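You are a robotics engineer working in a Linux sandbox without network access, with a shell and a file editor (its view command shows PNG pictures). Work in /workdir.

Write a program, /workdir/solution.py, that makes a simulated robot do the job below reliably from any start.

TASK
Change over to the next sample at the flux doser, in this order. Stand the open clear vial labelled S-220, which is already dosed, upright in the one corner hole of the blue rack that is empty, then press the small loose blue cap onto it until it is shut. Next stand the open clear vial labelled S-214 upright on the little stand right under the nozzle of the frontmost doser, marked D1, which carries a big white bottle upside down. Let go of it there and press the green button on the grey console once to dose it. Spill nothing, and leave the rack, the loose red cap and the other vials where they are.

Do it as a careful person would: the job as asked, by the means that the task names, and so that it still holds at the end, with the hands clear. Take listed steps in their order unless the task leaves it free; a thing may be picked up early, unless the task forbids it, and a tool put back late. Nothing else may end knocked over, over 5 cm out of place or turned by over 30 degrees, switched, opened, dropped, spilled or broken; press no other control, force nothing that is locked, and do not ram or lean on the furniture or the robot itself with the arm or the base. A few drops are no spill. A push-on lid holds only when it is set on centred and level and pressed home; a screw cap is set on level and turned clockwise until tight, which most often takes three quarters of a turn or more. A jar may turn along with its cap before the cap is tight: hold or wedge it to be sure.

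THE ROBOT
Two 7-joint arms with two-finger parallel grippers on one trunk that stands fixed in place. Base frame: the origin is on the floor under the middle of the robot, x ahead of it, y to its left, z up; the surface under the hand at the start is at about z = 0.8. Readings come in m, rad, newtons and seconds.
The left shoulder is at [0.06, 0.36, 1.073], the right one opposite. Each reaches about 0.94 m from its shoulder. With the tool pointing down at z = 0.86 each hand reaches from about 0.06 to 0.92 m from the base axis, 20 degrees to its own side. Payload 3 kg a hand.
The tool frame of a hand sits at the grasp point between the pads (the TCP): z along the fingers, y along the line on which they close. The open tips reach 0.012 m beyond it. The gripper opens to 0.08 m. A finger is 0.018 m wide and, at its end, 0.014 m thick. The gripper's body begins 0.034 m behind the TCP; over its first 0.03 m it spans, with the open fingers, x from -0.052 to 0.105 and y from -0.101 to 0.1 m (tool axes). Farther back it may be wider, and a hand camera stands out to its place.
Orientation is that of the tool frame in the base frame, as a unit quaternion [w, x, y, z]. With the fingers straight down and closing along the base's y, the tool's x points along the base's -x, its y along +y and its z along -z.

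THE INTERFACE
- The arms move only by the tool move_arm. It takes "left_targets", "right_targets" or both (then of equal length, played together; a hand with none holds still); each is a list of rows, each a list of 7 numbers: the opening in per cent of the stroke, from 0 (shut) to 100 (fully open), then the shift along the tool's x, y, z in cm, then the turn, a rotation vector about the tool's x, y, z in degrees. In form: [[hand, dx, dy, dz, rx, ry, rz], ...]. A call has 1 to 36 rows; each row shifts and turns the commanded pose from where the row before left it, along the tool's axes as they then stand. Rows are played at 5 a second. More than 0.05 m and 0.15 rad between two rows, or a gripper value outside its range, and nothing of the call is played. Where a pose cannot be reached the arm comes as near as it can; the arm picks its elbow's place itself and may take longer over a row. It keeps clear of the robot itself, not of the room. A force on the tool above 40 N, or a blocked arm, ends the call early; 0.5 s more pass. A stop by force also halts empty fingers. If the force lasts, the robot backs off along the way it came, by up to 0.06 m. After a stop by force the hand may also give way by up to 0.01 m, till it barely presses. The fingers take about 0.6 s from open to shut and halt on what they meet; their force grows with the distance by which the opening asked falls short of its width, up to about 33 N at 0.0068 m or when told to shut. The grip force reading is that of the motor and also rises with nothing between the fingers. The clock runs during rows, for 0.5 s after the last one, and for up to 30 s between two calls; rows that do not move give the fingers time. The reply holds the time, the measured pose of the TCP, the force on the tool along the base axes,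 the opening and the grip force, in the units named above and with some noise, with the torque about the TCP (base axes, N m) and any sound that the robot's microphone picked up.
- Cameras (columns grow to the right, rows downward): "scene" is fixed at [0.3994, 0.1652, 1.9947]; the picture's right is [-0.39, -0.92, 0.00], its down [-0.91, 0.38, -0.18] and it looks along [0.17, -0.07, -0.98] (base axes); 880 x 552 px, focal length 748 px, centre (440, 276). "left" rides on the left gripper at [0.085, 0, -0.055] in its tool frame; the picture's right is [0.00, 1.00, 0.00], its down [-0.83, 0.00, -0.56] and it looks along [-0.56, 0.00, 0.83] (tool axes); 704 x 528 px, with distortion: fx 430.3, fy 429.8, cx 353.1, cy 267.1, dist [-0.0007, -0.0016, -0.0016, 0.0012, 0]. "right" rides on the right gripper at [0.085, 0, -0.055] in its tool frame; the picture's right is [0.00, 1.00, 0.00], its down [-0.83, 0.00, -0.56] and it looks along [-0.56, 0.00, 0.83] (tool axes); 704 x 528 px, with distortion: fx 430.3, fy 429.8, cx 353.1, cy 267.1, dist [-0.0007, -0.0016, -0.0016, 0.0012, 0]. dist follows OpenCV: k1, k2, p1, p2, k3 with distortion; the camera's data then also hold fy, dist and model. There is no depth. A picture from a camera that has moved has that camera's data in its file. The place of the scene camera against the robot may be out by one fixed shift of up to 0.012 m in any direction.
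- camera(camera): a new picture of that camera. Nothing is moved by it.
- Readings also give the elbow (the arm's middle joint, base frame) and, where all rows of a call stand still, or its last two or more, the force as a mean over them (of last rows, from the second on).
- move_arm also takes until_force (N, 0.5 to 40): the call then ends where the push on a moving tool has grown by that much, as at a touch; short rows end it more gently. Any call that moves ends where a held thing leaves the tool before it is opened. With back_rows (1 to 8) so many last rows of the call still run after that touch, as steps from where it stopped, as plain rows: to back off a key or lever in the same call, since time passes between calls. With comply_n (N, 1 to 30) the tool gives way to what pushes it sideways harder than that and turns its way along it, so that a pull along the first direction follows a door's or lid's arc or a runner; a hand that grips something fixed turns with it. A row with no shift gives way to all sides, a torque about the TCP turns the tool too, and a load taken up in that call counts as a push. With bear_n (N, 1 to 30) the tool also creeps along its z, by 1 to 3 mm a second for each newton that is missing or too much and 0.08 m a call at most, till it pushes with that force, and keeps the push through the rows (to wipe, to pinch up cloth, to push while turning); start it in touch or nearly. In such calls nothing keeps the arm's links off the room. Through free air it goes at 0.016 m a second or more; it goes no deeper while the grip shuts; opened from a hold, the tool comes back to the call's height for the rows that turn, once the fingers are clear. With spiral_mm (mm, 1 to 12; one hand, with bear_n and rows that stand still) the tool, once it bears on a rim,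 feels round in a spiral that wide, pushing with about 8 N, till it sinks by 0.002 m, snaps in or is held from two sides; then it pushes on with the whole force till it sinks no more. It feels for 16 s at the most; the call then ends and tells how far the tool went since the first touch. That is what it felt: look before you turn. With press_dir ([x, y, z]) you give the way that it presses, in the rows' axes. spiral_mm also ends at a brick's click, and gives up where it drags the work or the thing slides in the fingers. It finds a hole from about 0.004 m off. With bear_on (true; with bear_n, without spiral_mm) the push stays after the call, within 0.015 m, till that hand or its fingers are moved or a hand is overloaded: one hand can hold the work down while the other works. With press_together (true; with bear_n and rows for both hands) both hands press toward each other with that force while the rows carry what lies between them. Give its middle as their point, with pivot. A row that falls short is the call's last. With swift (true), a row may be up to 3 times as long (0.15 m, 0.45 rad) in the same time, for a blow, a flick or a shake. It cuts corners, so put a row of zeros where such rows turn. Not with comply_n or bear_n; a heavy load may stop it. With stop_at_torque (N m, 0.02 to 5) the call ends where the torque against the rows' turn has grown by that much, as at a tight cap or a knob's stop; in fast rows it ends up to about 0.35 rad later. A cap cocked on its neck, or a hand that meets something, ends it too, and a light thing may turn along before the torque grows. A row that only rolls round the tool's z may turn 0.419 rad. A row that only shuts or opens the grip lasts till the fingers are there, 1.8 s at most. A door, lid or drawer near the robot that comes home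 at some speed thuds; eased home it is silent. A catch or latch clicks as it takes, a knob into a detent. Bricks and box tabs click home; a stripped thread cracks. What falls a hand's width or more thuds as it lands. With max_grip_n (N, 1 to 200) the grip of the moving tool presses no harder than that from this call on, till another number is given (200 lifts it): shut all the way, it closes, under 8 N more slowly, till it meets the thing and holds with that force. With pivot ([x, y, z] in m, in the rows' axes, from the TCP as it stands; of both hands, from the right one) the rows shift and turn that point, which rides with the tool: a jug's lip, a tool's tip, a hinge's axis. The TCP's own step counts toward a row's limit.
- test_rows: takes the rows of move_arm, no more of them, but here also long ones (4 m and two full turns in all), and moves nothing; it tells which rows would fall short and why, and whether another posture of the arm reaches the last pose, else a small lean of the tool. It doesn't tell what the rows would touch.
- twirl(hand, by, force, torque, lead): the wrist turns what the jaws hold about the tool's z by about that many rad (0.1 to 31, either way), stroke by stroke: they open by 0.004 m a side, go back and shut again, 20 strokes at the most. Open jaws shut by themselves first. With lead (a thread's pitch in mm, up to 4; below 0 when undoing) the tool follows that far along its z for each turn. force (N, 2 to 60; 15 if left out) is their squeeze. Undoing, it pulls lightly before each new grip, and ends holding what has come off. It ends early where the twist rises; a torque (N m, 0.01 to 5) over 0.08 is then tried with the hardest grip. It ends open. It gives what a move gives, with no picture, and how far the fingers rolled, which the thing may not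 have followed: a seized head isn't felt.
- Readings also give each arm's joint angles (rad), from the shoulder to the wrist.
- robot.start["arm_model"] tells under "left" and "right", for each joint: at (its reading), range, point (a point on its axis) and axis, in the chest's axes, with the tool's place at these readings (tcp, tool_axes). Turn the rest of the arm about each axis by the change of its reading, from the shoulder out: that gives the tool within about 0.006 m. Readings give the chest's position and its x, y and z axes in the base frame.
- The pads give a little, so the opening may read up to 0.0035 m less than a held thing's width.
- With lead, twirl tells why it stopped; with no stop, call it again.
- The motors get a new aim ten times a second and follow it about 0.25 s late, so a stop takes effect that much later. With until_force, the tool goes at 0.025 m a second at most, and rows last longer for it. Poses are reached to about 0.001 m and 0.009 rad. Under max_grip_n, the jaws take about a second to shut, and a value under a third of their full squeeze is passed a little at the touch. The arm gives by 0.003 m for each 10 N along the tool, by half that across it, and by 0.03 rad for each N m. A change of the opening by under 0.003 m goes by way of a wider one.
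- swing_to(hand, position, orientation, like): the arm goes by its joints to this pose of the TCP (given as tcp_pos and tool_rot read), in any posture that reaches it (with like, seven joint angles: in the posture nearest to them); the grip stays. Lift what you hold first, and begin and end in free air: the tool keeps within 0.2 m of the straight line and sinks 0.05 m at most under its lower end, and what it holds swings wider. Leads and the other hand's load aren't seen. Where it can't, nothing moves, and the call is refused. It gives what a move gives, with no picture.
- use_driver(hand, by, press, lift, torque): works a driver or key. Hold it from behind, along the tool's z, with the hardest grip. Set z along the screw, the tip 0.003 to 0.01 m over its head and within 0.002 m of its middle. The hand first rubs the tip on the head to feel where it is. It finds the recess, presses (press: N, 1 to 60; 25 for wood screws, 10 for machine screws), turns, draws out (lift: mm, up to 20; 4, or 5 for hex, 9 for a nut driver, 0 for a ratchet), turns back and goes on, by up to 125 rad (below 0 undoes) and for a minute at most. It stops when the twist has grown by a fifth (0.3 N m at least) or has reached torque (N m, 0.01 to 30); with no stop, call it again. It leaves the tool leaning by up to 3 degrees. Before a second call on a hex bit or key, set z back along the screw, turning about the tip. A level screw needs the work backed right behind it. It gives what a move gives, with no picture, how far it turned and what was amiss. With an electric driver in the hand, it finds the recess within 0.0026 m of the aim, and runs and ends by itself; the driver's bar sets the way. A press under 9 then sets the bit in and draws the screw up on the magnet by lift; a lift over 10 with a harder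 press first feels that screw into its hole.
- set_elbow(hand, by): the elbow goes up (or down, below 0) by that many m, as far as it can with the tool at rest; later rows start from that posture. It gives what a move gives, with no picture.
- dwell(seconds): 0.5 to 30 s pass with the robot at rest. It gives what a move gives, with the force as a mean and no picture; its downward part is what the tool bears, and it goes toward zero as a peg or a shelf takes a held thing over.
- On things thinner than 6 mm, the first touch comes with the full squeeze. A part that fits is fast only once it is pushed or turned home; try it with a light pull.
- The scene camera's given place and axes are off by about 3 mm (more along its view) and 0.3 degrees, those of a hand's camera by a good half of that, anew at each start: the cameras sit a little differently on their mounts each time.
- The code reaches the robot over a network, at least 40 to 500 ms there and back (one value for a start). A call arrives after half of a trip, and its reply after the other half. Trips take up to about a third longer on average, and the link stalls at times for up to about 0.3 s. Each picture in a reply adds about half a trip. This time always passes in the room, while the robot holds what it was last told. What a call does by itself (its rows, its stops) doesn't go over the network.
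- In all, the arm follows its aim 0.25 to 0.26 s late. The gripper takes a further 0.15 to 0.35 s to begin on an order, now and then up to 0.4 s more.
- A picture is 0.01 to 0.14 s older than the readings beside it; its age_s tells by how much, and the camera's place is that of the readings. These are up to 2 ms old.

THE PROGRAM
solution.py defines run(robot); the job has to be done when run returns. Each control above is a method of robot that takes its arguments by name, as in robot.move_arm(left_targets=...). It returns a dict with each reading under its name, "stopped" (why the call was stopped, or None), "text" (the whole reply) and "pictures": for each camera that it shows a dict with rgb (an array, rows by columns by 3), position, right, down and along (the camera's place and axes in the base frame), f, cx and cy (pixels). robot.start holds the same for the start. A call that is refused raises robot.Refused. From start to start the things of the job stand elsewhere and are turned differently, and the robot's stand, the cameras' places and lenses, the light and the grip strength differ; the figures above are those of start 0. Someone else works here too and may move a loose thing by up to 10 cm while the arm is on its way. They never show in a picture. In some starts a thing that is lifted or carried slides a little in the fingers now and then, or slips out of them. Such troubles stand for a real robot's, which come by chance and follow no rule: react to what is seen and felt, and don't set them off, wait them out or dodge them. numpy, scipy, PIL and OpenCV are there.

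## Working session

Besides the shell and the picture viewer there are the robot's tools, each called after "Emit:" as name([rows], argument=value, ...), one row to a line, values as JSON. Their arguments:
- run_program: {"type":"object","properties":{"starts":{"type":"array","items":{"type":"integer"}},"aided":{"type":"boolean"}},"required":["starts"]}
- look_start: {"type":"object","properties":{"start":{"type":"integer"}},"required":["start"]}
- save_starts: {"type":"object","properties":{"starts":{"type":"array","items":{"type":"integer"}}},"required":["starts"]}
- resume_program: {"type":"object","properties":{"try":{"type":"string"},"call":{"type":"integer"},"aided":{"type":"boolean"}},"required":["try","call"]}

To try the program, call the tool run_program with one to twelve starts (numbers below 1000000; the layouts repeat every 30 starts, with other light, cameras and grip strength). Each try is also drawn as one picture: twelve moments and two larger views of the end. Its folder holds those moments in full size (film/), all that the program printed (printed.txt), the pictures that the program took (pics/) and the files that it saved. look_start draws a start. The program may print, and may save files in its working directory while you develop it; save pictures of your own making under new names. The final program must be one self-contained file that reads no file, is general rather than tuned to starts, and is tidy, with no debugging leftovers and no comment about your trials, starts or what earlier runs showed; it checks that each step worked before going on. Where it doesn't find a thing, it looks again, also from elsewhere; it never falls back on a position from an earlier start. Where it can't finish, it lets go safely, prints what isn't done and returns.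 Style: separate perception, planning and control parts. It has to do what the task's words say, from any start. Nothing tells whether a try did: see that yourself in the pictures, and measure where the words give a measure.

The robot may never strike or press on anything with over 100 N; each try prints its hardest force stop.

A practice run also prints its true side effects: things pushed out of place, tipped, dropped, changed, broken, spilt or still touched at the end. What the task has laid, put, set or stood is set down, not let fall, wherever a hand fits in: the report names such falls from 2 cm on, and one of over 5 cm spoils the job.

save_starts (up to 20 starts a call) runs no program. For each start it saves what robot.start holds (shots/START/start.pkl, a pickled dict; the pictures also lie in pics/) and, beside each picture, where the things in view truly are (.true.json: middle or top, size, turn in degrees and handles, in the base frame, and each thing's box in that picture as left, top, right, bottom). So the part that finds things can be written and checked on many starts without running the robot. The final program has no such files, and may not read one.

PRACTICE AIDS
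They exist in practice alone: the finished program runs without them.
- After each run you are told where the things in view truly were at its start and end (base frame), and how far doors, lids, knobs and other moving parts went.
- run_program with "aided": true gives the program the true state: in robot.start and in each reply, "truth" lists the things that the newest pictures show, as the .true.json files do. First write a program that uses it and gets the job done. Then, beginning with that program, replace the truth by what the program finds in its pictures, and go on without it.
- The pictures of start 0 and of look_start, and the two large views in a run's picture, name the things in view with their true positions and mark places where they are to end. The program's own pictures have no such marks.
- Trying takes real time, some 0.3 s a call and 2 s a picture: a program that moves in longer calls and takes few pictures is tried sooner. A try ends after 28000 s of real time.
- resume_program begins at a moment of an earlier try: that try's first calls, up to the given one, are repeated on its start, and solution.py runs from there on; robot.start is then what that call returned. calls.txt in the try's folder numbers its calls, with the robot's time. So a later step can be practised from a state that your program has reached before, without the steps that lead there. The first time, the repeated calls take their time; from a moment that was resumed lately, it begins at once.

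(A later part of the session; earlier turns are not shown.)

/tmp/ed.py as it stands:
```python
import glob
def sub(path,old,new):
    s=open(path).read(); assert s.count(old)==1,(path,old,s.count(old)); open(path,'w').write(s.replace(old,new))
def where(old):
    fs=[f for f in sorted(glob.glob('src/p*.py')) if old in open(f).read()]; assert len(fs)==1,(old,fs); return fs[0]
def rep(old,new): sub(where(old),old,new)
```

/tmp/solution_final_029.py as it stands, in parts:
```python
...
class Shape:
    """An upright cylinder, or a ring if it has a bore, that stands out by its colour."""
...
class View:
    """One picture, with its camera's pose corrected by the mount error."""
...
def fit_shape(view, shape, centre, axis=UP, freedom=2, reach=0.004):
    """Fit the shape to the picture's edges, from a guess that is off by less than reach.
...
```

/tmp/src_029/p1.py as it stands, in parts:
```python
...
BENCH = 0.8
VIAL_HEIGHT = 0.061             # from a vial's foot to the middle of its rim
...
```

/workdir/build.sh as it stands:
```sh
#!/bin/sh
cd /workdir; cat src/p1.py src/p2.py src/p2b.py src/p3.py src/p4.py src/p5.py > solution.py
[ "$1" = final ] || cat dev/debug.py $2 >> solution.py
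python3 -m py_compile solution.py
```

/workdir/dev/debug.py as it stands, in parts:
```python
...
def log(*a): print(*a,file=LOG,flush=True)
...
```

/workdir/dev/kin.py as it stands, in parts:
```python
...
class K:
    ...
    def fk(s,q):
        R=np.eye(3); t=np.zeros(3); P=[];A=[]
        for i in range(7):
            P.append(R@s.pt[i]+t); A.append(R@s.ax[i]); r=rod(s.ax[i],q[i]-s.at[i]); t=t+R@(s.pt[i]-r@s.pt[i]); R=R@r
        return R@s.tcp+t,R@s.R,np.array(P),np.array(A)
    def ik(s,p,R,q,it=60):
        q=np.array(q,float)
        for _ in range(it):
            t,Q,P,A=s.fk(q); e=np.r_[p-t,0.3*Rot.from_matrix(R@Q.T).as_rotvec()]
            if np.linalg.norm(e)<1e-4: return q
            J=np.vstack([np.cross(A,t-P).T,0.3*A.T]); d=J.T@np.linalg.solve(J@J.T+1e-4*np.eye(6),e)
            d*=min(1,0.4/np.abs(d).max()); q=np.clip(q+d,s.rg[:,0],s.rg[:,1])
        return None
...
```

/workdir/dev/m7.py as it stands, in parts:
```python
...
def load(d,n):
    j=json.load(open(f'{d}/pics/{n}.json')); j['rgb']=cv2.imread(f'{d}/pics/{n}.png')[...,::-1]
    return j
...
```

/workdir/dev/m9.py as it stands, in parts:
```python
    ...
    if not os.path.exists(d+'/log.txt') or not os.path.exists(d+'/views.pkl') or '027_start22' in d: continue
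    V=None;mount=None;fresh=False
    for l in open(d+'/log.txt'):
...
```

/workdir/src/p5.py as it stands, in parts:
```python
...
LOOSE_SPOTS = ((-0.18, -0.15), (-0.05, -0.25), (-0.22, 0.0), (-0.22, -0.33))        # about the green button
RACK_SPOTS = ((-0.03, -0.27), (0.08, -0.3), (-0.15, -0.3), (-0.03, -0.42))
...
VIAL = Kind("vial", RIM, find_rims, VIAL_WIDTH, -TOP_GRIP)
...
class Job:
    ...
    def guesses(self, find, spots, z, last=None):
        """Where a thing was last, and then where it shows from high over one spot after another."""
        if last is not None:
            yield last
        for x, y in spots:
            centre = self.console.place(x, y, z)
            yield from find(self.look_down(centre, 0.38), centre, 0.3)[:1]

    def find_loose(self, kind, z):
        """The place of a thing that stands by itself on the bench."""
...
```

```bash
cd /workdir && sed -i "s/V=None;mount=None;fresh=False/V=None;mount=None;fresh=False;H=np.zeros(3)/" dev/m9.py && python3 dev/m9.py | cut -c1-190
```

```text
014_start1    0 [-0.28  0.3 ] [0.14 0.03 4.2 ] f3 [-0.14 -0.    0.2 ] f5 [ 0.09  0.   -0.12] [-0.5  -0.01] held [436.41 699.78 919.63]
014_start1    0 [-0.03 -0.22] [ 0.25 -0.16  4.4 ] f3 [-0.27  0.01  0.35] f5 [-0.1   0.01  0.11] [-0.35  0.1 ] held [429.72 695.05 924.75]
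014_start1    1 [-0.03  0.14] [ 0.05  0.44 -0.1 ] f3 [-0.34  0.01  0.41] f5 [-0.19  0.01  0.2 ] [-0.31  0.12] held [423.15 703.19 922.63]
014_start10   0 [-0.23 -0.16] [ 0.18 -0.14  4.  ] f3 [-0.16  0.03  0.18] f5 [-0.23  0.02  0.27] [0.1  0.02] held [625.83 342.9  922.14]
014_start10   1 [ 0.2  -0.04] [ 0.57 -0.21 -0.4 ] f3 [-0.15 -0.    0.17] f5 [-0.16 -0.    0.18] [-0.02  0.02] held [621.03 338.95 925.92]
014_start12   0 [-0.61 -0.  ] [-0.38  0.16  4.1 ] f3 [-0.21  0.    0.21] f5 [-0.01  0.01 -0.08] [-0.58 -0.03] held [397.38 372.24 922.97]
014_start12   1 [-0.3   0.05] [0.75 0.29 0.9 ] f3 [-0.07  0.09 -0.03] f5 [ 0.14  0.09 -0.34] [-0.63  0.11] held [396.57 370.65 923.04]
014_start2    0 [0.2  0.23] [0.32 0.52 4.4 ] f3 [-0.09 -0.06  0.18] f5 [ 0.09 -0.05 -0.06] [-0.38  0.08] held [386.83 672.2  922.83]
014_start2    1 [0.12 0.29] [ 0.84 -0.86 -0.2 ] f3 [-0.16 -0.04  0.26] f5 [-0.07 -0.04  0.13] [-0.22  0.17] held [382.82 666.16 925.77]
014_start25   1 [-0.14 -0.26] [ 0.09 -0.05  1.5 ] f3 [-0.68  0.07  0.96] f5 [-0.5   0.06  0.72] [-0.39 -0.06] held [608.94 611.44 925.37]
014_start7    1 [-0.52 -0.29] [-0.03 -0.36  0.8 ] f3 [-0.54  0.05  0.82] f5 [-0.45  0.04  0.68] [-0.22  0.01] held [ 87.14 748.35 921.31]
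015_start33   0 [-0.81 -0.02] [-0.05 -0.5   5.  ] f3 [ 0.03 -0.05 -0.11] f5 [ 0.08 -0.05 -0.18] [-0.11 -0.03] held [609.01 362.82 924.22]
015_start33   1 [0.41 0.06] [ 1.27 -0.33 -0.4 ] f3 [-0.11 -0.05  0.06] f5 [-0.08 -0.05  0.01] [-0.08  0.  ] held [597.94 369.82 926.39]
015_start34   0 [-0.67 -0.04] [-0.06 -0.41  4.5 ] f3 [-0.1  -0.08  0.19] f5 [ 0.06 -0.08 -0.05] [-0.42  0.13] held [487.7  631.65 922.69]
015_start34   0 [-0.11  0.26] [-0.26  0.66  4.  ] f3 [ 0.07 -0.05 -0.08] f5 [ 0.24 -0.04 -0.32] [-0.43 -0.03] held [479.26 632.23 926.55]
015_start34   1 [-0.09  0.04] [-0.16  0.39  0.2 ] f3 [-0.09 -0.02  0.14] f5 [ 0.06 -0.02 -0.07] [-0.34 -0.08] held [480.95 632.27 926.15]
015_start35   1 [0.65 0.8 ] [ 0.51  0.01 -0.3 ] f3 [ 0.22  0.01 -0.23] f5 [ 0.29  0.01 -0.33] [-0.13 -0.02] held [629.98 369.51 918.42]
015_start36   1 [-0.52  0.26] [0.38 0.23 0.5 ] f3 [-0.17  0.02  0.3 ] f5 [-0.08  0.01  0.17] [-0.2  -0.11] held [548.93 316.94 926.49]
015_start38   0 [-0.48 -0.3 ] [ 0.59 -0.55  3.7 ] f3 [ 0.32  0.02 -0.39] f5 [ 0.36  0.02 -0.44] [-0.08  0.04] held [498.38 365.62 920.85]
015_start38   0 [ 0.07 -0.12] [ 0.14 -1.16  3.8 ] f3 [ 0.33  0.   -0.46] f5 [ 0.38  0.   -0.52] [-0.1  -0.05] held [487.79 365.19 926.83]
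015_start38   1 [0.84 0.52] [0.04 0.61 0.4 ] f3 [ 0.13  0.03 -0.19] f5 [ 0.14  0.03 -0.2 ] [-0.01 -0.02] held [490.1  366.06 925.36]
015_start39   0 [0.16 0.27] [-0.1   0.02  3.9 ] f3 [ 0.01 -0.02 -0.03] f5 [ 0.08 -0.02 -0.11] [-0.17  0.03] held [553.4  362.04 922.47]
015_start39   0 [-0.5   0.52] [-0.47 -0.31  4.1 ] f3 [ 0.06  0.04 -0.12] f5 [ 0.12  0.04 -0.21] [-0.17  0.03] held [546.26 361.24 926.84]
015_start39   0 [-0.06 -0.29] [0.77 0.25 3.6 ] f3 [ 0.18 -0.03 -0.21] f5 [ 0.26 -0.03 -0.31] [-0.16  0.1 ] held [543.33 360.84 928.99]
015_start39   1 [ 0.15 -0.24] [ 0.06 -0.22  0.  ] f3 [-0.05  0.02  0.1 ] f5 [-0.    0.02  0.03] [-0.1   0.05] held [550.65 366.47 921.95]
015_start41   1 [-0.02  0.41] [0.43 0.63 0.1 ] f3 [-0.02 -0.04  0.  ] f5 [ 0.03 -0.04 -0.06] [-0.12  0.11] held [593.31 369.95 925.19]
015_start43   1 [0.14 0.25] [0.52 0.36 0.4 ] f3 [-0.29 -0.05  0.34] f5 [-0.05 -0.05  0.01] [-0.56 -0.14] held [726.9   4.3 923.2]
021_start15   1 [-0.2   0.02] [0.11 0.09 0.1 ] f3 [-0.27 -0.05  0.45] f5 [-0.3  -0.06  0.48] [0.05 0.11] held [ 0.18  0.67 11.4 ]
021_start16   0 [0.1 0.1] [-0.33 -0.79  4.2 ] f3 [-0.08  0.03  0.14] f5 [-0.11  0.03  0.18] [0.09 0.05] held [-0.24  0.65  9.8 ]
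021_start16   1 [ 0.2  -0.11] [ 0.38 -0.71  0.2 ] f3 [-0.2   0.07  0.25] f5 [-0.2   0.08  0.26] [-0.01  0.12] held [0.02 0.5  9.7 ]
022_start47   1 [ 0.57 -0.36] [ 0.76 -0.38  0.  ] f3 [ 0.05 -0.04 -0.04] f5 [ 0.27 -0.04 -0.36] [-0.5  0.1] held [-0.43  0.22 10.4 ]
022_start48   0 [0.02 0.61] [ 0.04 -0.82  3.9 ] f3 [ 0.2  -0.07 -0.34] f5 [ 0.49 -0.07 -0.72] [-0.63  0.04] held [-1.14 -0.65 10.8 ]
022_start48   1 [0.45 0.22] [1.29 0.87 0.  ] f3 [ 0.28 -0.03 -0.48] f5 [ 0.4  -0.03 -0.64] [-0.26 -0.03] held [-1.56 -0.54 11.1 ]
022_start49   0 [-0.54  0.03] [-0.32  0.26  4.3 ] f3 [-0.08  0.03 -0.  ] f5 [-0.1   0.03  0.02] [0.04 0.01] held [-0.5   0.97  9.7 ]
022_start49   0 [-0.26 -0.32] [0.48 0.55 3.8 ] f3 [ 0.15  0.02 -0.24] f5 [ 0.15  0.03 -0.24] [ 0.   -0.04] held [-0.26  1.01  9.8 ]
022_start49   0 [0.18 0.14] [ 0.09 -0.04  4.2 ] f3 [ 0.03 -0.02 -0.09] f5 [-0.   -0.02 -0.04] [ 0.09 -0.03] held [-0.25  1.11  9.81]
022_start49   1 [-0.79  0.92] [-0.29  0.8   0.4 ] f3 [-0.02 -0.01 -0.06] f5 [ 0.04 -0.01 -0.15] [-0.14  0.  ] held [-0.4   0.97  9.61]
022_start50   1 [-0.17  0.22] [ 0.2  -0.02  0.2 ] f3 [ 0.13  0.01 -0.2 ] f5 [ 0.06  0.   -0.1 ] [ 0.12 -0.09] held [-1.1   0.46 10.71]
022_start51   1 [-0.2 -0.1] [ 0.08 -0.9   0.5 ] f3 [-0.22 -0.01  0.36] f5 [-0.   -0.01  0.06] [-0.38  0.05] held [-0.74 -0.45  9.2 ]
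022_start52   1 [0.21 0.3 ] [-0.  -0.2  0.8] f3 [-0.58  0.04  0.72] f5 [-0.59  0.04  0.75] [0.05 0.14] held [-0.14 -0.02  9.8 ]
022_start53   1 [ 0.39 -0.09] [ 0.1  -0.02 -0.1 ] f3 [ 0.13  0.03 -0.22] f5 [ 0.31  0.02 -0.46] [-0.35  0.06] held [-0.79  0.7   9.11]
022_start54   1 [ 0.39 -0.14] [ 0.41 -0.85 -0.2 ] f3 [-0.13  0.03  0.15] f5 [-0.04  0.04  0.02] [-0.21 -0.05] held [-1.58 -0.52 13.  ]
022_start56   0 [-0.28  0.51] [0.01 0.2  3.9 ] f3 [ 0.04 -0.05  0.01] f5 [ 0.14 -0.06 -0.13] [-0.26 -0.02] held [-1.12 -0.63 10.21]
022_start56   1 [0.11 0.2 ] [ 1.23  0.76 -0.4 ] f3 [ 0.18 -0.1  -0.19] f5 [ 0.3  -0.1  -0.35] [-0.37  0.08] held [-1.14 -1.33 10.4 ]
022_start57   1 [-0.79  0.51] [0.02 0.9  0.3 ] f3 [-0.01  0.01  0.13] f5 [-0.26  0.02  0.47] [ 0.47 -0.11] held [-0.55  0.23  9.41]
022_start58   0 [-0.53 -0.25] [-0.19  0.12  3.8 ] f3 [ 0.3   0.02 -0.42] f5 [ 0.49  0.02 -0.69] [-0.47  0.01] held [-0.78 -0.38  9.8 ]
022_start58   1 [ 0.4  -0.04] [ 0.61  0.04 -0.4 ] f3 [ 0.23 -0.05 -0.31] f5 [ 0.43 -0.06 -0.57] [-0.42 -0.01] held [-0.68 -0.37 10.  ]
022_start59   1 [-0.  -0.1] [ 0.28 -1.21  0.6 ] f3 [-0.13 -0.01  0.17] f5 [ 0.02 -0.01 -0.03] [-0.29  0.12] held [-0.07  0.12  8.7 ]
026_start10   0 [0.04 0.2 ] [0.06 0.29 4.3 ] f3 [-0.12 -0.06  0.24] f5 [-0.08 -0.07  0.19] [-0.06 -0.02] held [-1.77 -0.74  9.5 ]
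026_start10   1 [-0.08  0.63] [ 0.08 -0.12  0.6 ] f3 [-0.04 -0.02  0.18] f5 [-0.01 -0.02  0.13] [-0.11 -0.03] held [-1.7 -0.7  9.6]
027_start1    1 [0.21 0.3 ] [0.11 0.3  0.  ] f3 [-0.07  0.06  0.22] f5 [ 0.16  0.07 -0.09] [-0.55 -0.04] held [-0.4  -0.94  9.6 ]
027_start12   0 [-0.21 -0.07] [-0.95 -0.25  4.4 ] f3 [-0.29 -0.02  0.39] f5 [-0.16 -0.02  0.22] [-0.33  0.02] held [-0.46 -0.18  8.4 ]
027_start12   0 [0.36 0.35] [0.31 0.66 4.4 ] f3 [-0.37 -0.07  0.47] f5 [-0.2  -0.06  0.22] [-0.4  0.1] held [-0.96 -0.13  8.9 ]
027_start12   1 [ 0.45 -0.37] [ 0.71 -0.62 -0.1 ] f3 [-0.07  0.01  0.14] f5 [ 0.06  0.01 -0.05] [-0.34 -0.03] held [-0.76 -0.05  9.1 ]
027_start16   0 [0.21 0.39] [-0.4   0.11  4.1 ] f3 [-0.01 -0.04 -0.08] f5 [ 0.01 -0.04 -0.09] [0.01 0.17] held [0.54 0.89 9.5 ]
027_start16   0 [-0.41 -0.19] [ 1.27 -0.84  3.8 ] f3 [ 0.14 -0.03 -0.22] f5 [ 0.18 -0.03 -0.26] [-0.09  0.06] held [0.65 0.92 9.7 ]
027_start16   0 [ 0.29 -0.31] [ 0.4  -0.01  4.2 ] f3 [ 0.03 -0.05 -0.15] f5 [ 0.06 -0.04 -0.18] [-0.05  0.18] held [0.36 0.51 9.5 ]
027_start16   1 [0.41 0.19] [ 1.49 -0.25 -0.1 ] f3 [ 0.05 -0.01 -0.16] f5 [ 0.09 -0.01 -0.22] [-0.1   0.07] held [0.46 0.81 9.5 ]
027_start7    1 [-0.31 -0.06] [ 0.69 -0.42  0.6 ] f3 [-0.68  0.09  0.85] f5 [-0.56  0.09  0.68] [-0.27  0.03] held [-0.57 -0.1  10.  ]
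028_start22   1 [0.01 0.3 ] [ 0.09 -0.5   0.5 ] f3 [-0.03  0.08  0.  ] f5 [ 0.09  0.08 -0.13] [-0.44 -0.15] held [-0.52 -0.89 10.41]
028_start65   0 [-0.46 -0.32] [0.25 0.26 3.9 ] f3 [-0.13 -0.01  0.16] f5 [-0.1 -0.   0.1] [-0.06 -0.13] held [-0.15 -0.35 10.5 ]
028_start65   1 [ 0.01 -0.51] [-0.28 -0.46 -0.3 ] f3 [-0.06 -0.02  0.03] f5 [-0.01 -0.02 -0.04] [-0.16 -0.01] held [-0.26 -0.44 10.9 ]
028_start74   1 [-0.16  0.32] [-0.92 -0.07  0.7 ] f3 [-0.46 -0.02  0.58] f5 [-0.39 -0.02  0.47] [-0.17  0.04] held [-0.4  -0.85  9.71]
028_start82   1 [ 0.2 -0.2] [ 0.31  0.39 -0.5 ] f3 [ 0.11 -0.05 -0.17] f5 [ 0.13 -0.05 -0.18] [-0.01 -0.16] held [-0.48  0.09 10.7 ]
028_start88   1 [-0.26 -0.58] [ 0.24 -0.63 -0.2 ] f3 [-0.13  0.    0.16] f5 [-0.03  0.    0.01] [-0.25 -0.18] held [-0.97 -1.11 11.3 ]
031_start208  1 [ 0.38 -0.24] [ 1.1  -0.02 -1.1 ] f3 [ 0.17 -0.05 -0.3 ] f5 [ 0.24 -0.05 -0.39] [-0.17 -0.06] held [-0.44  0.8  11.4 ]
031_start218  0 [-0.19 -0.37] [-0.33  0.79  4.5 ] f3 [-0.05  0.06  0.07] f5 [ 0.15  0.05 -0.22] [-0.47 -0.05] held [-0.42 -0.48  9.3 ]
031_start218  0 [ 0.28 -0.58] [ 0.04 -0.73  4.2 ] f3 [-0.13  0.05  0.16] f5 [-0.01  0.05 -0.03] [-0.3  -0.18] held [-0.71 -1.07  9.2 ]
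031_start218  1 [-0.07 -0.29] [-0.69  0.57  0.3 ] f3 [-0.21  0.05  0.2 ] f5 [ 0.01  0.06 -0.1 ] [-0.49 -0.03] held [-0.78 -0.79  9.5 ]
```

```bash
cd /workdir && cat > dev/m10.py <<'EOF'
import sys,re,glob,os,pickle,numpy as np,importlib.util,collections
spec=importlib.util.spec_from_file_location('S','/tmp/solution_final_029.py'); S=importlib.util.module_from_spec(spec); sys.modules['S']=S; spec.loader.exec_module(S)
np.set_printoptions(precision=2,suppress=True,linewidth=200)
res=collections.defaultdict(list)
for d in sorted(glob.glob('runs/0*')):
    if not os.path.exists(d+'/log.txt') or not os.path.exists(d+'/views.pkl') or '027_start22' in d: continue
    V=None;mount=None;fresh=False
    for l in open(d+'/log.txt'):
        v=lambda:np.array(re.search(r'\[([^\]]*)\]',l).group(1).split(),float)
        if 'find_mount' in l and mount is None: mount=v()/1000
        if l.startswith('  pic'): k=int(l.split()[1])
        if 'find_rims' in l and '[' in l: rim=v()/1000
        if 'placing_pose' in l: yaw=np.radians(float(l.split()[-1])); fresh=True
        if 'press_cap_on>' in l and 'feel' in l and fresh and mount is not None:
            fresh=False
            V=V or pickle.load(open(d+'/views.pkl','rb'))
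            if not V[k]['truth']: continue
            c,s=np.cos(yaw),np.sin(yaw); R=np.array([[c,s,0],[-s,c,0],[0,0,1]])
            view=S.View(V[k]['pic'],mount); tcp=np.array(V[k]['tcp'])
            cap=[np.array(t['centre']) for t in V[k]['truth'] if t['name']=='vial cap' and np.linalg.norm(np.array(t['centre'])-tcp)<0.02]
            vial=[np.array(t['centre']) for t in V[k]['truth'] if t['name']=='dosed sample vial']
            if not cap or not vial: continue
            size=[t['size'] for t in V[k]['truth'] if t['name']=='vial cap'][0]
            res['rim'].append((R@(rim-vial[0]-[0,0,0.03]))*1000)
            for r in(0.018,0.0179,0.0178):
                f=S.fit_shape(view,S.Shape('blue',r,0.008),cap[0],freedom=5,reach=0.003)
                res[r].append(R@(f.centre-cap[0])*1000)
print(size)
for k,a in res.items(): a=np.array(a); print(k,len(a),a.mean(0),a.std(0))
for r in(0.018,0.0179,0.0178): a=np.array(res[r])-np.array(res['rim']); print('cap-rim',r,a.mean(0),a.std(0))
EOF
python3 dev/m10.py
```

```text
[0.037, 0.036, 0.008]
rim 35 [ 0.31 -0.1   0.  ] [0.74 0.7  0.  ]
0.018 35 [ 0.62 -0.04 -0.46] [0.72 0.78 0.39]
0.0179 35 [ 0.19 -0.04 -0.14] [0.72 0.78 0.39]
0.0178 35 [-0.23 -0.04  0.18] [0.73 0.78 0.39]
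cap-rim 0.018 [ 0.3   0.06 -0.46] [0.48 0.43 0.39]
cap-rim 0.0179 [-0.12  0.06 -0.14] [0.48 0.43 0.39]
cap-rim 0.0178 [-0.55  0.06  0.18] [0.47 0.43 0.39]
```

```bash
cd /workdir && python3 - <<'EOF'
import sys; sys.path.insert(0,'/tmp')
from ed import rep
rep('CAP = Shape("blue", 0.018, 0.008)','CAP = Shape("blue", 0.0179, 0.008)')
rep('def find_loose(self, kind, z):','def find_loose(self, kind, z, spots=LOOSE_SPOTS):')
rep('for guess in self.guesses(find, LOOSE_SPOTS, z):','for guess in self.guesses(find, spots, z):')
rep('return rims[0] if rims else self.find_loose(VIAL, BENCH + VIAL_HEIGHT)','return rims[0] if rims else self.find_loose(VIAL, BENCH + VIAL_HEIGHT, RACK_SPOTS)')
EOF
./build.sh dev
cat > dev/clear.py <<'EOF'
"""Least gap between the two arms along all played rows (capsule and box model)."""
import sys,pickle,numpy as np,collections
sys.path.insert(0,'/workdir/dev')
from kin import K,Rot
from scipy.spatial import cKDTree
KIN={h:K(h) for h in('left','right')}
def box(x,y,z,s=0.008):
    g=[np.linspace(a,b,max(2,int((b-a)/s)+1)) for a,b in(x,y,z)]
    return np.stack(np.meshgrid(*g,indexing='ij'),-1).reshape(-1,3)
PARTS={'body':box((-.02,.02),(-.102,.102),(-.064,-.034)),'body2':box((-.032,.032),(-.102,.102),(-.11,-.064),0.012),
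       'cam':box((.02,.105),(-.025,.025),(-.09,-.04))}
def cloud(h,p,R,q,w):
    t,Q,P,A=KIN[h].fk(q); out=[];rad=[];nm=[]
    parts=dict(PARTS); f=box((-.009,.009),(w/2,w/2+.016),(-.034,.012)); parts['fing']=np.vstack([f,f*[1,-1,1]])
    for n,b in parts.items(): out.append(p+b@R.T); rad.append(np.zeros(len(b))); nm+=[n]*len(b)
    def cap(a,b,r,n): out.append(np.linspace(a,b,12)); rad.append(np.full(12,r)); nm.extend([n]*12)
    z=R[:,2]; w7=P[6]+z*((P[5]-P[6])@z)
    cap(p-0.15*z,w7-0.03*z,0.05,'w7'); w5=P[5]+A[5]*((P[4]-P[5])@A[5]); cap(w7,w5,0.055,'w6'); cap(w5-0.02*A[5],w5+0.02*A[5],0.07,'w5'); cap(P[3],w5,0.075,'fore')
    return np.vstack(out),np.concatenate(rad),nm
def gap(a,b):
    best=(9,)
    for ra in np.unique(a[1]):
        ia=np.where(a[1]==ra)[0]; T=cKDTree(a[0][ia]); d,i=T.query(b[0]); g=d-ra-b[1]; j=g.argmin()
        best=min(best,(g[j],a[2][ia[i[j]]],b[2][j]))
    return best
def state(R,h): return np.array(R[h+'_tcp_pos']),Rot.from_quat(np.roll(R[h+'_tool_rot'],-1)).as_matrix(),np.array(R[h+'_joint angles']),R[h+'_grip_width']
for d in sys.argv[1:]:
    worst={}
    for n,c in enumerate(pickle.load(open(d+'/calls.pkl','rb'))):
        if c['control']!='move_arm': continue
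        h='left' if 'left_targets' in c['args'] else 'right'; o={'left':'right','right':'left'}[h]
        other=cloud(o,*state(c['before'],o)); p,R,q,w=state(c['before'],h); q0=q; q1=state(c['after'],h)[2]
        rows=c['args'][h+'_targets']; S=[state(c['after'],h)]
        if not c['after']['stopped'] and len(rows)>4:
            for k,r in enumerate(rows):
                p=p+R@np.array(r[1:4])/100; R=R@Rot.from_rotvec(np.radians(r[4:])).as_matrix()
                q2=KIN[h].ik(p,R,q,15); q=q if q2 is None else q2
                if k%2: S.append((p,R,q,w))
        key='>'.join(x for x in c['stack'].split('>') if x not in('attempt','succeeds','move','trim','feel','lower','set_opening','grip','release','travel'))+':'+h[0]
        for s in S:
            g=gap(*((cloud(h,*s),other) if h=='left' else (other,cloud(h,*s))))
            worst[key]=min(worst.get(key,(9,)),g)
    print(d[5:],'; '.join('%s %d %s/%s'%(k.split('>')[-1],g[0]*1000,g[1],g[2]) for k,g in worst.items() if g[0]<0.045))
EOF
python3 dev/clear.py runs/031_start208 runs/031_start218
```

```text
031_start208 hand_over:r 1 cam/body; hand_over:l 1 cam/body
031_start218 hand_over:r 1 cam/cam; hand_over:l 1 cam/cam
```

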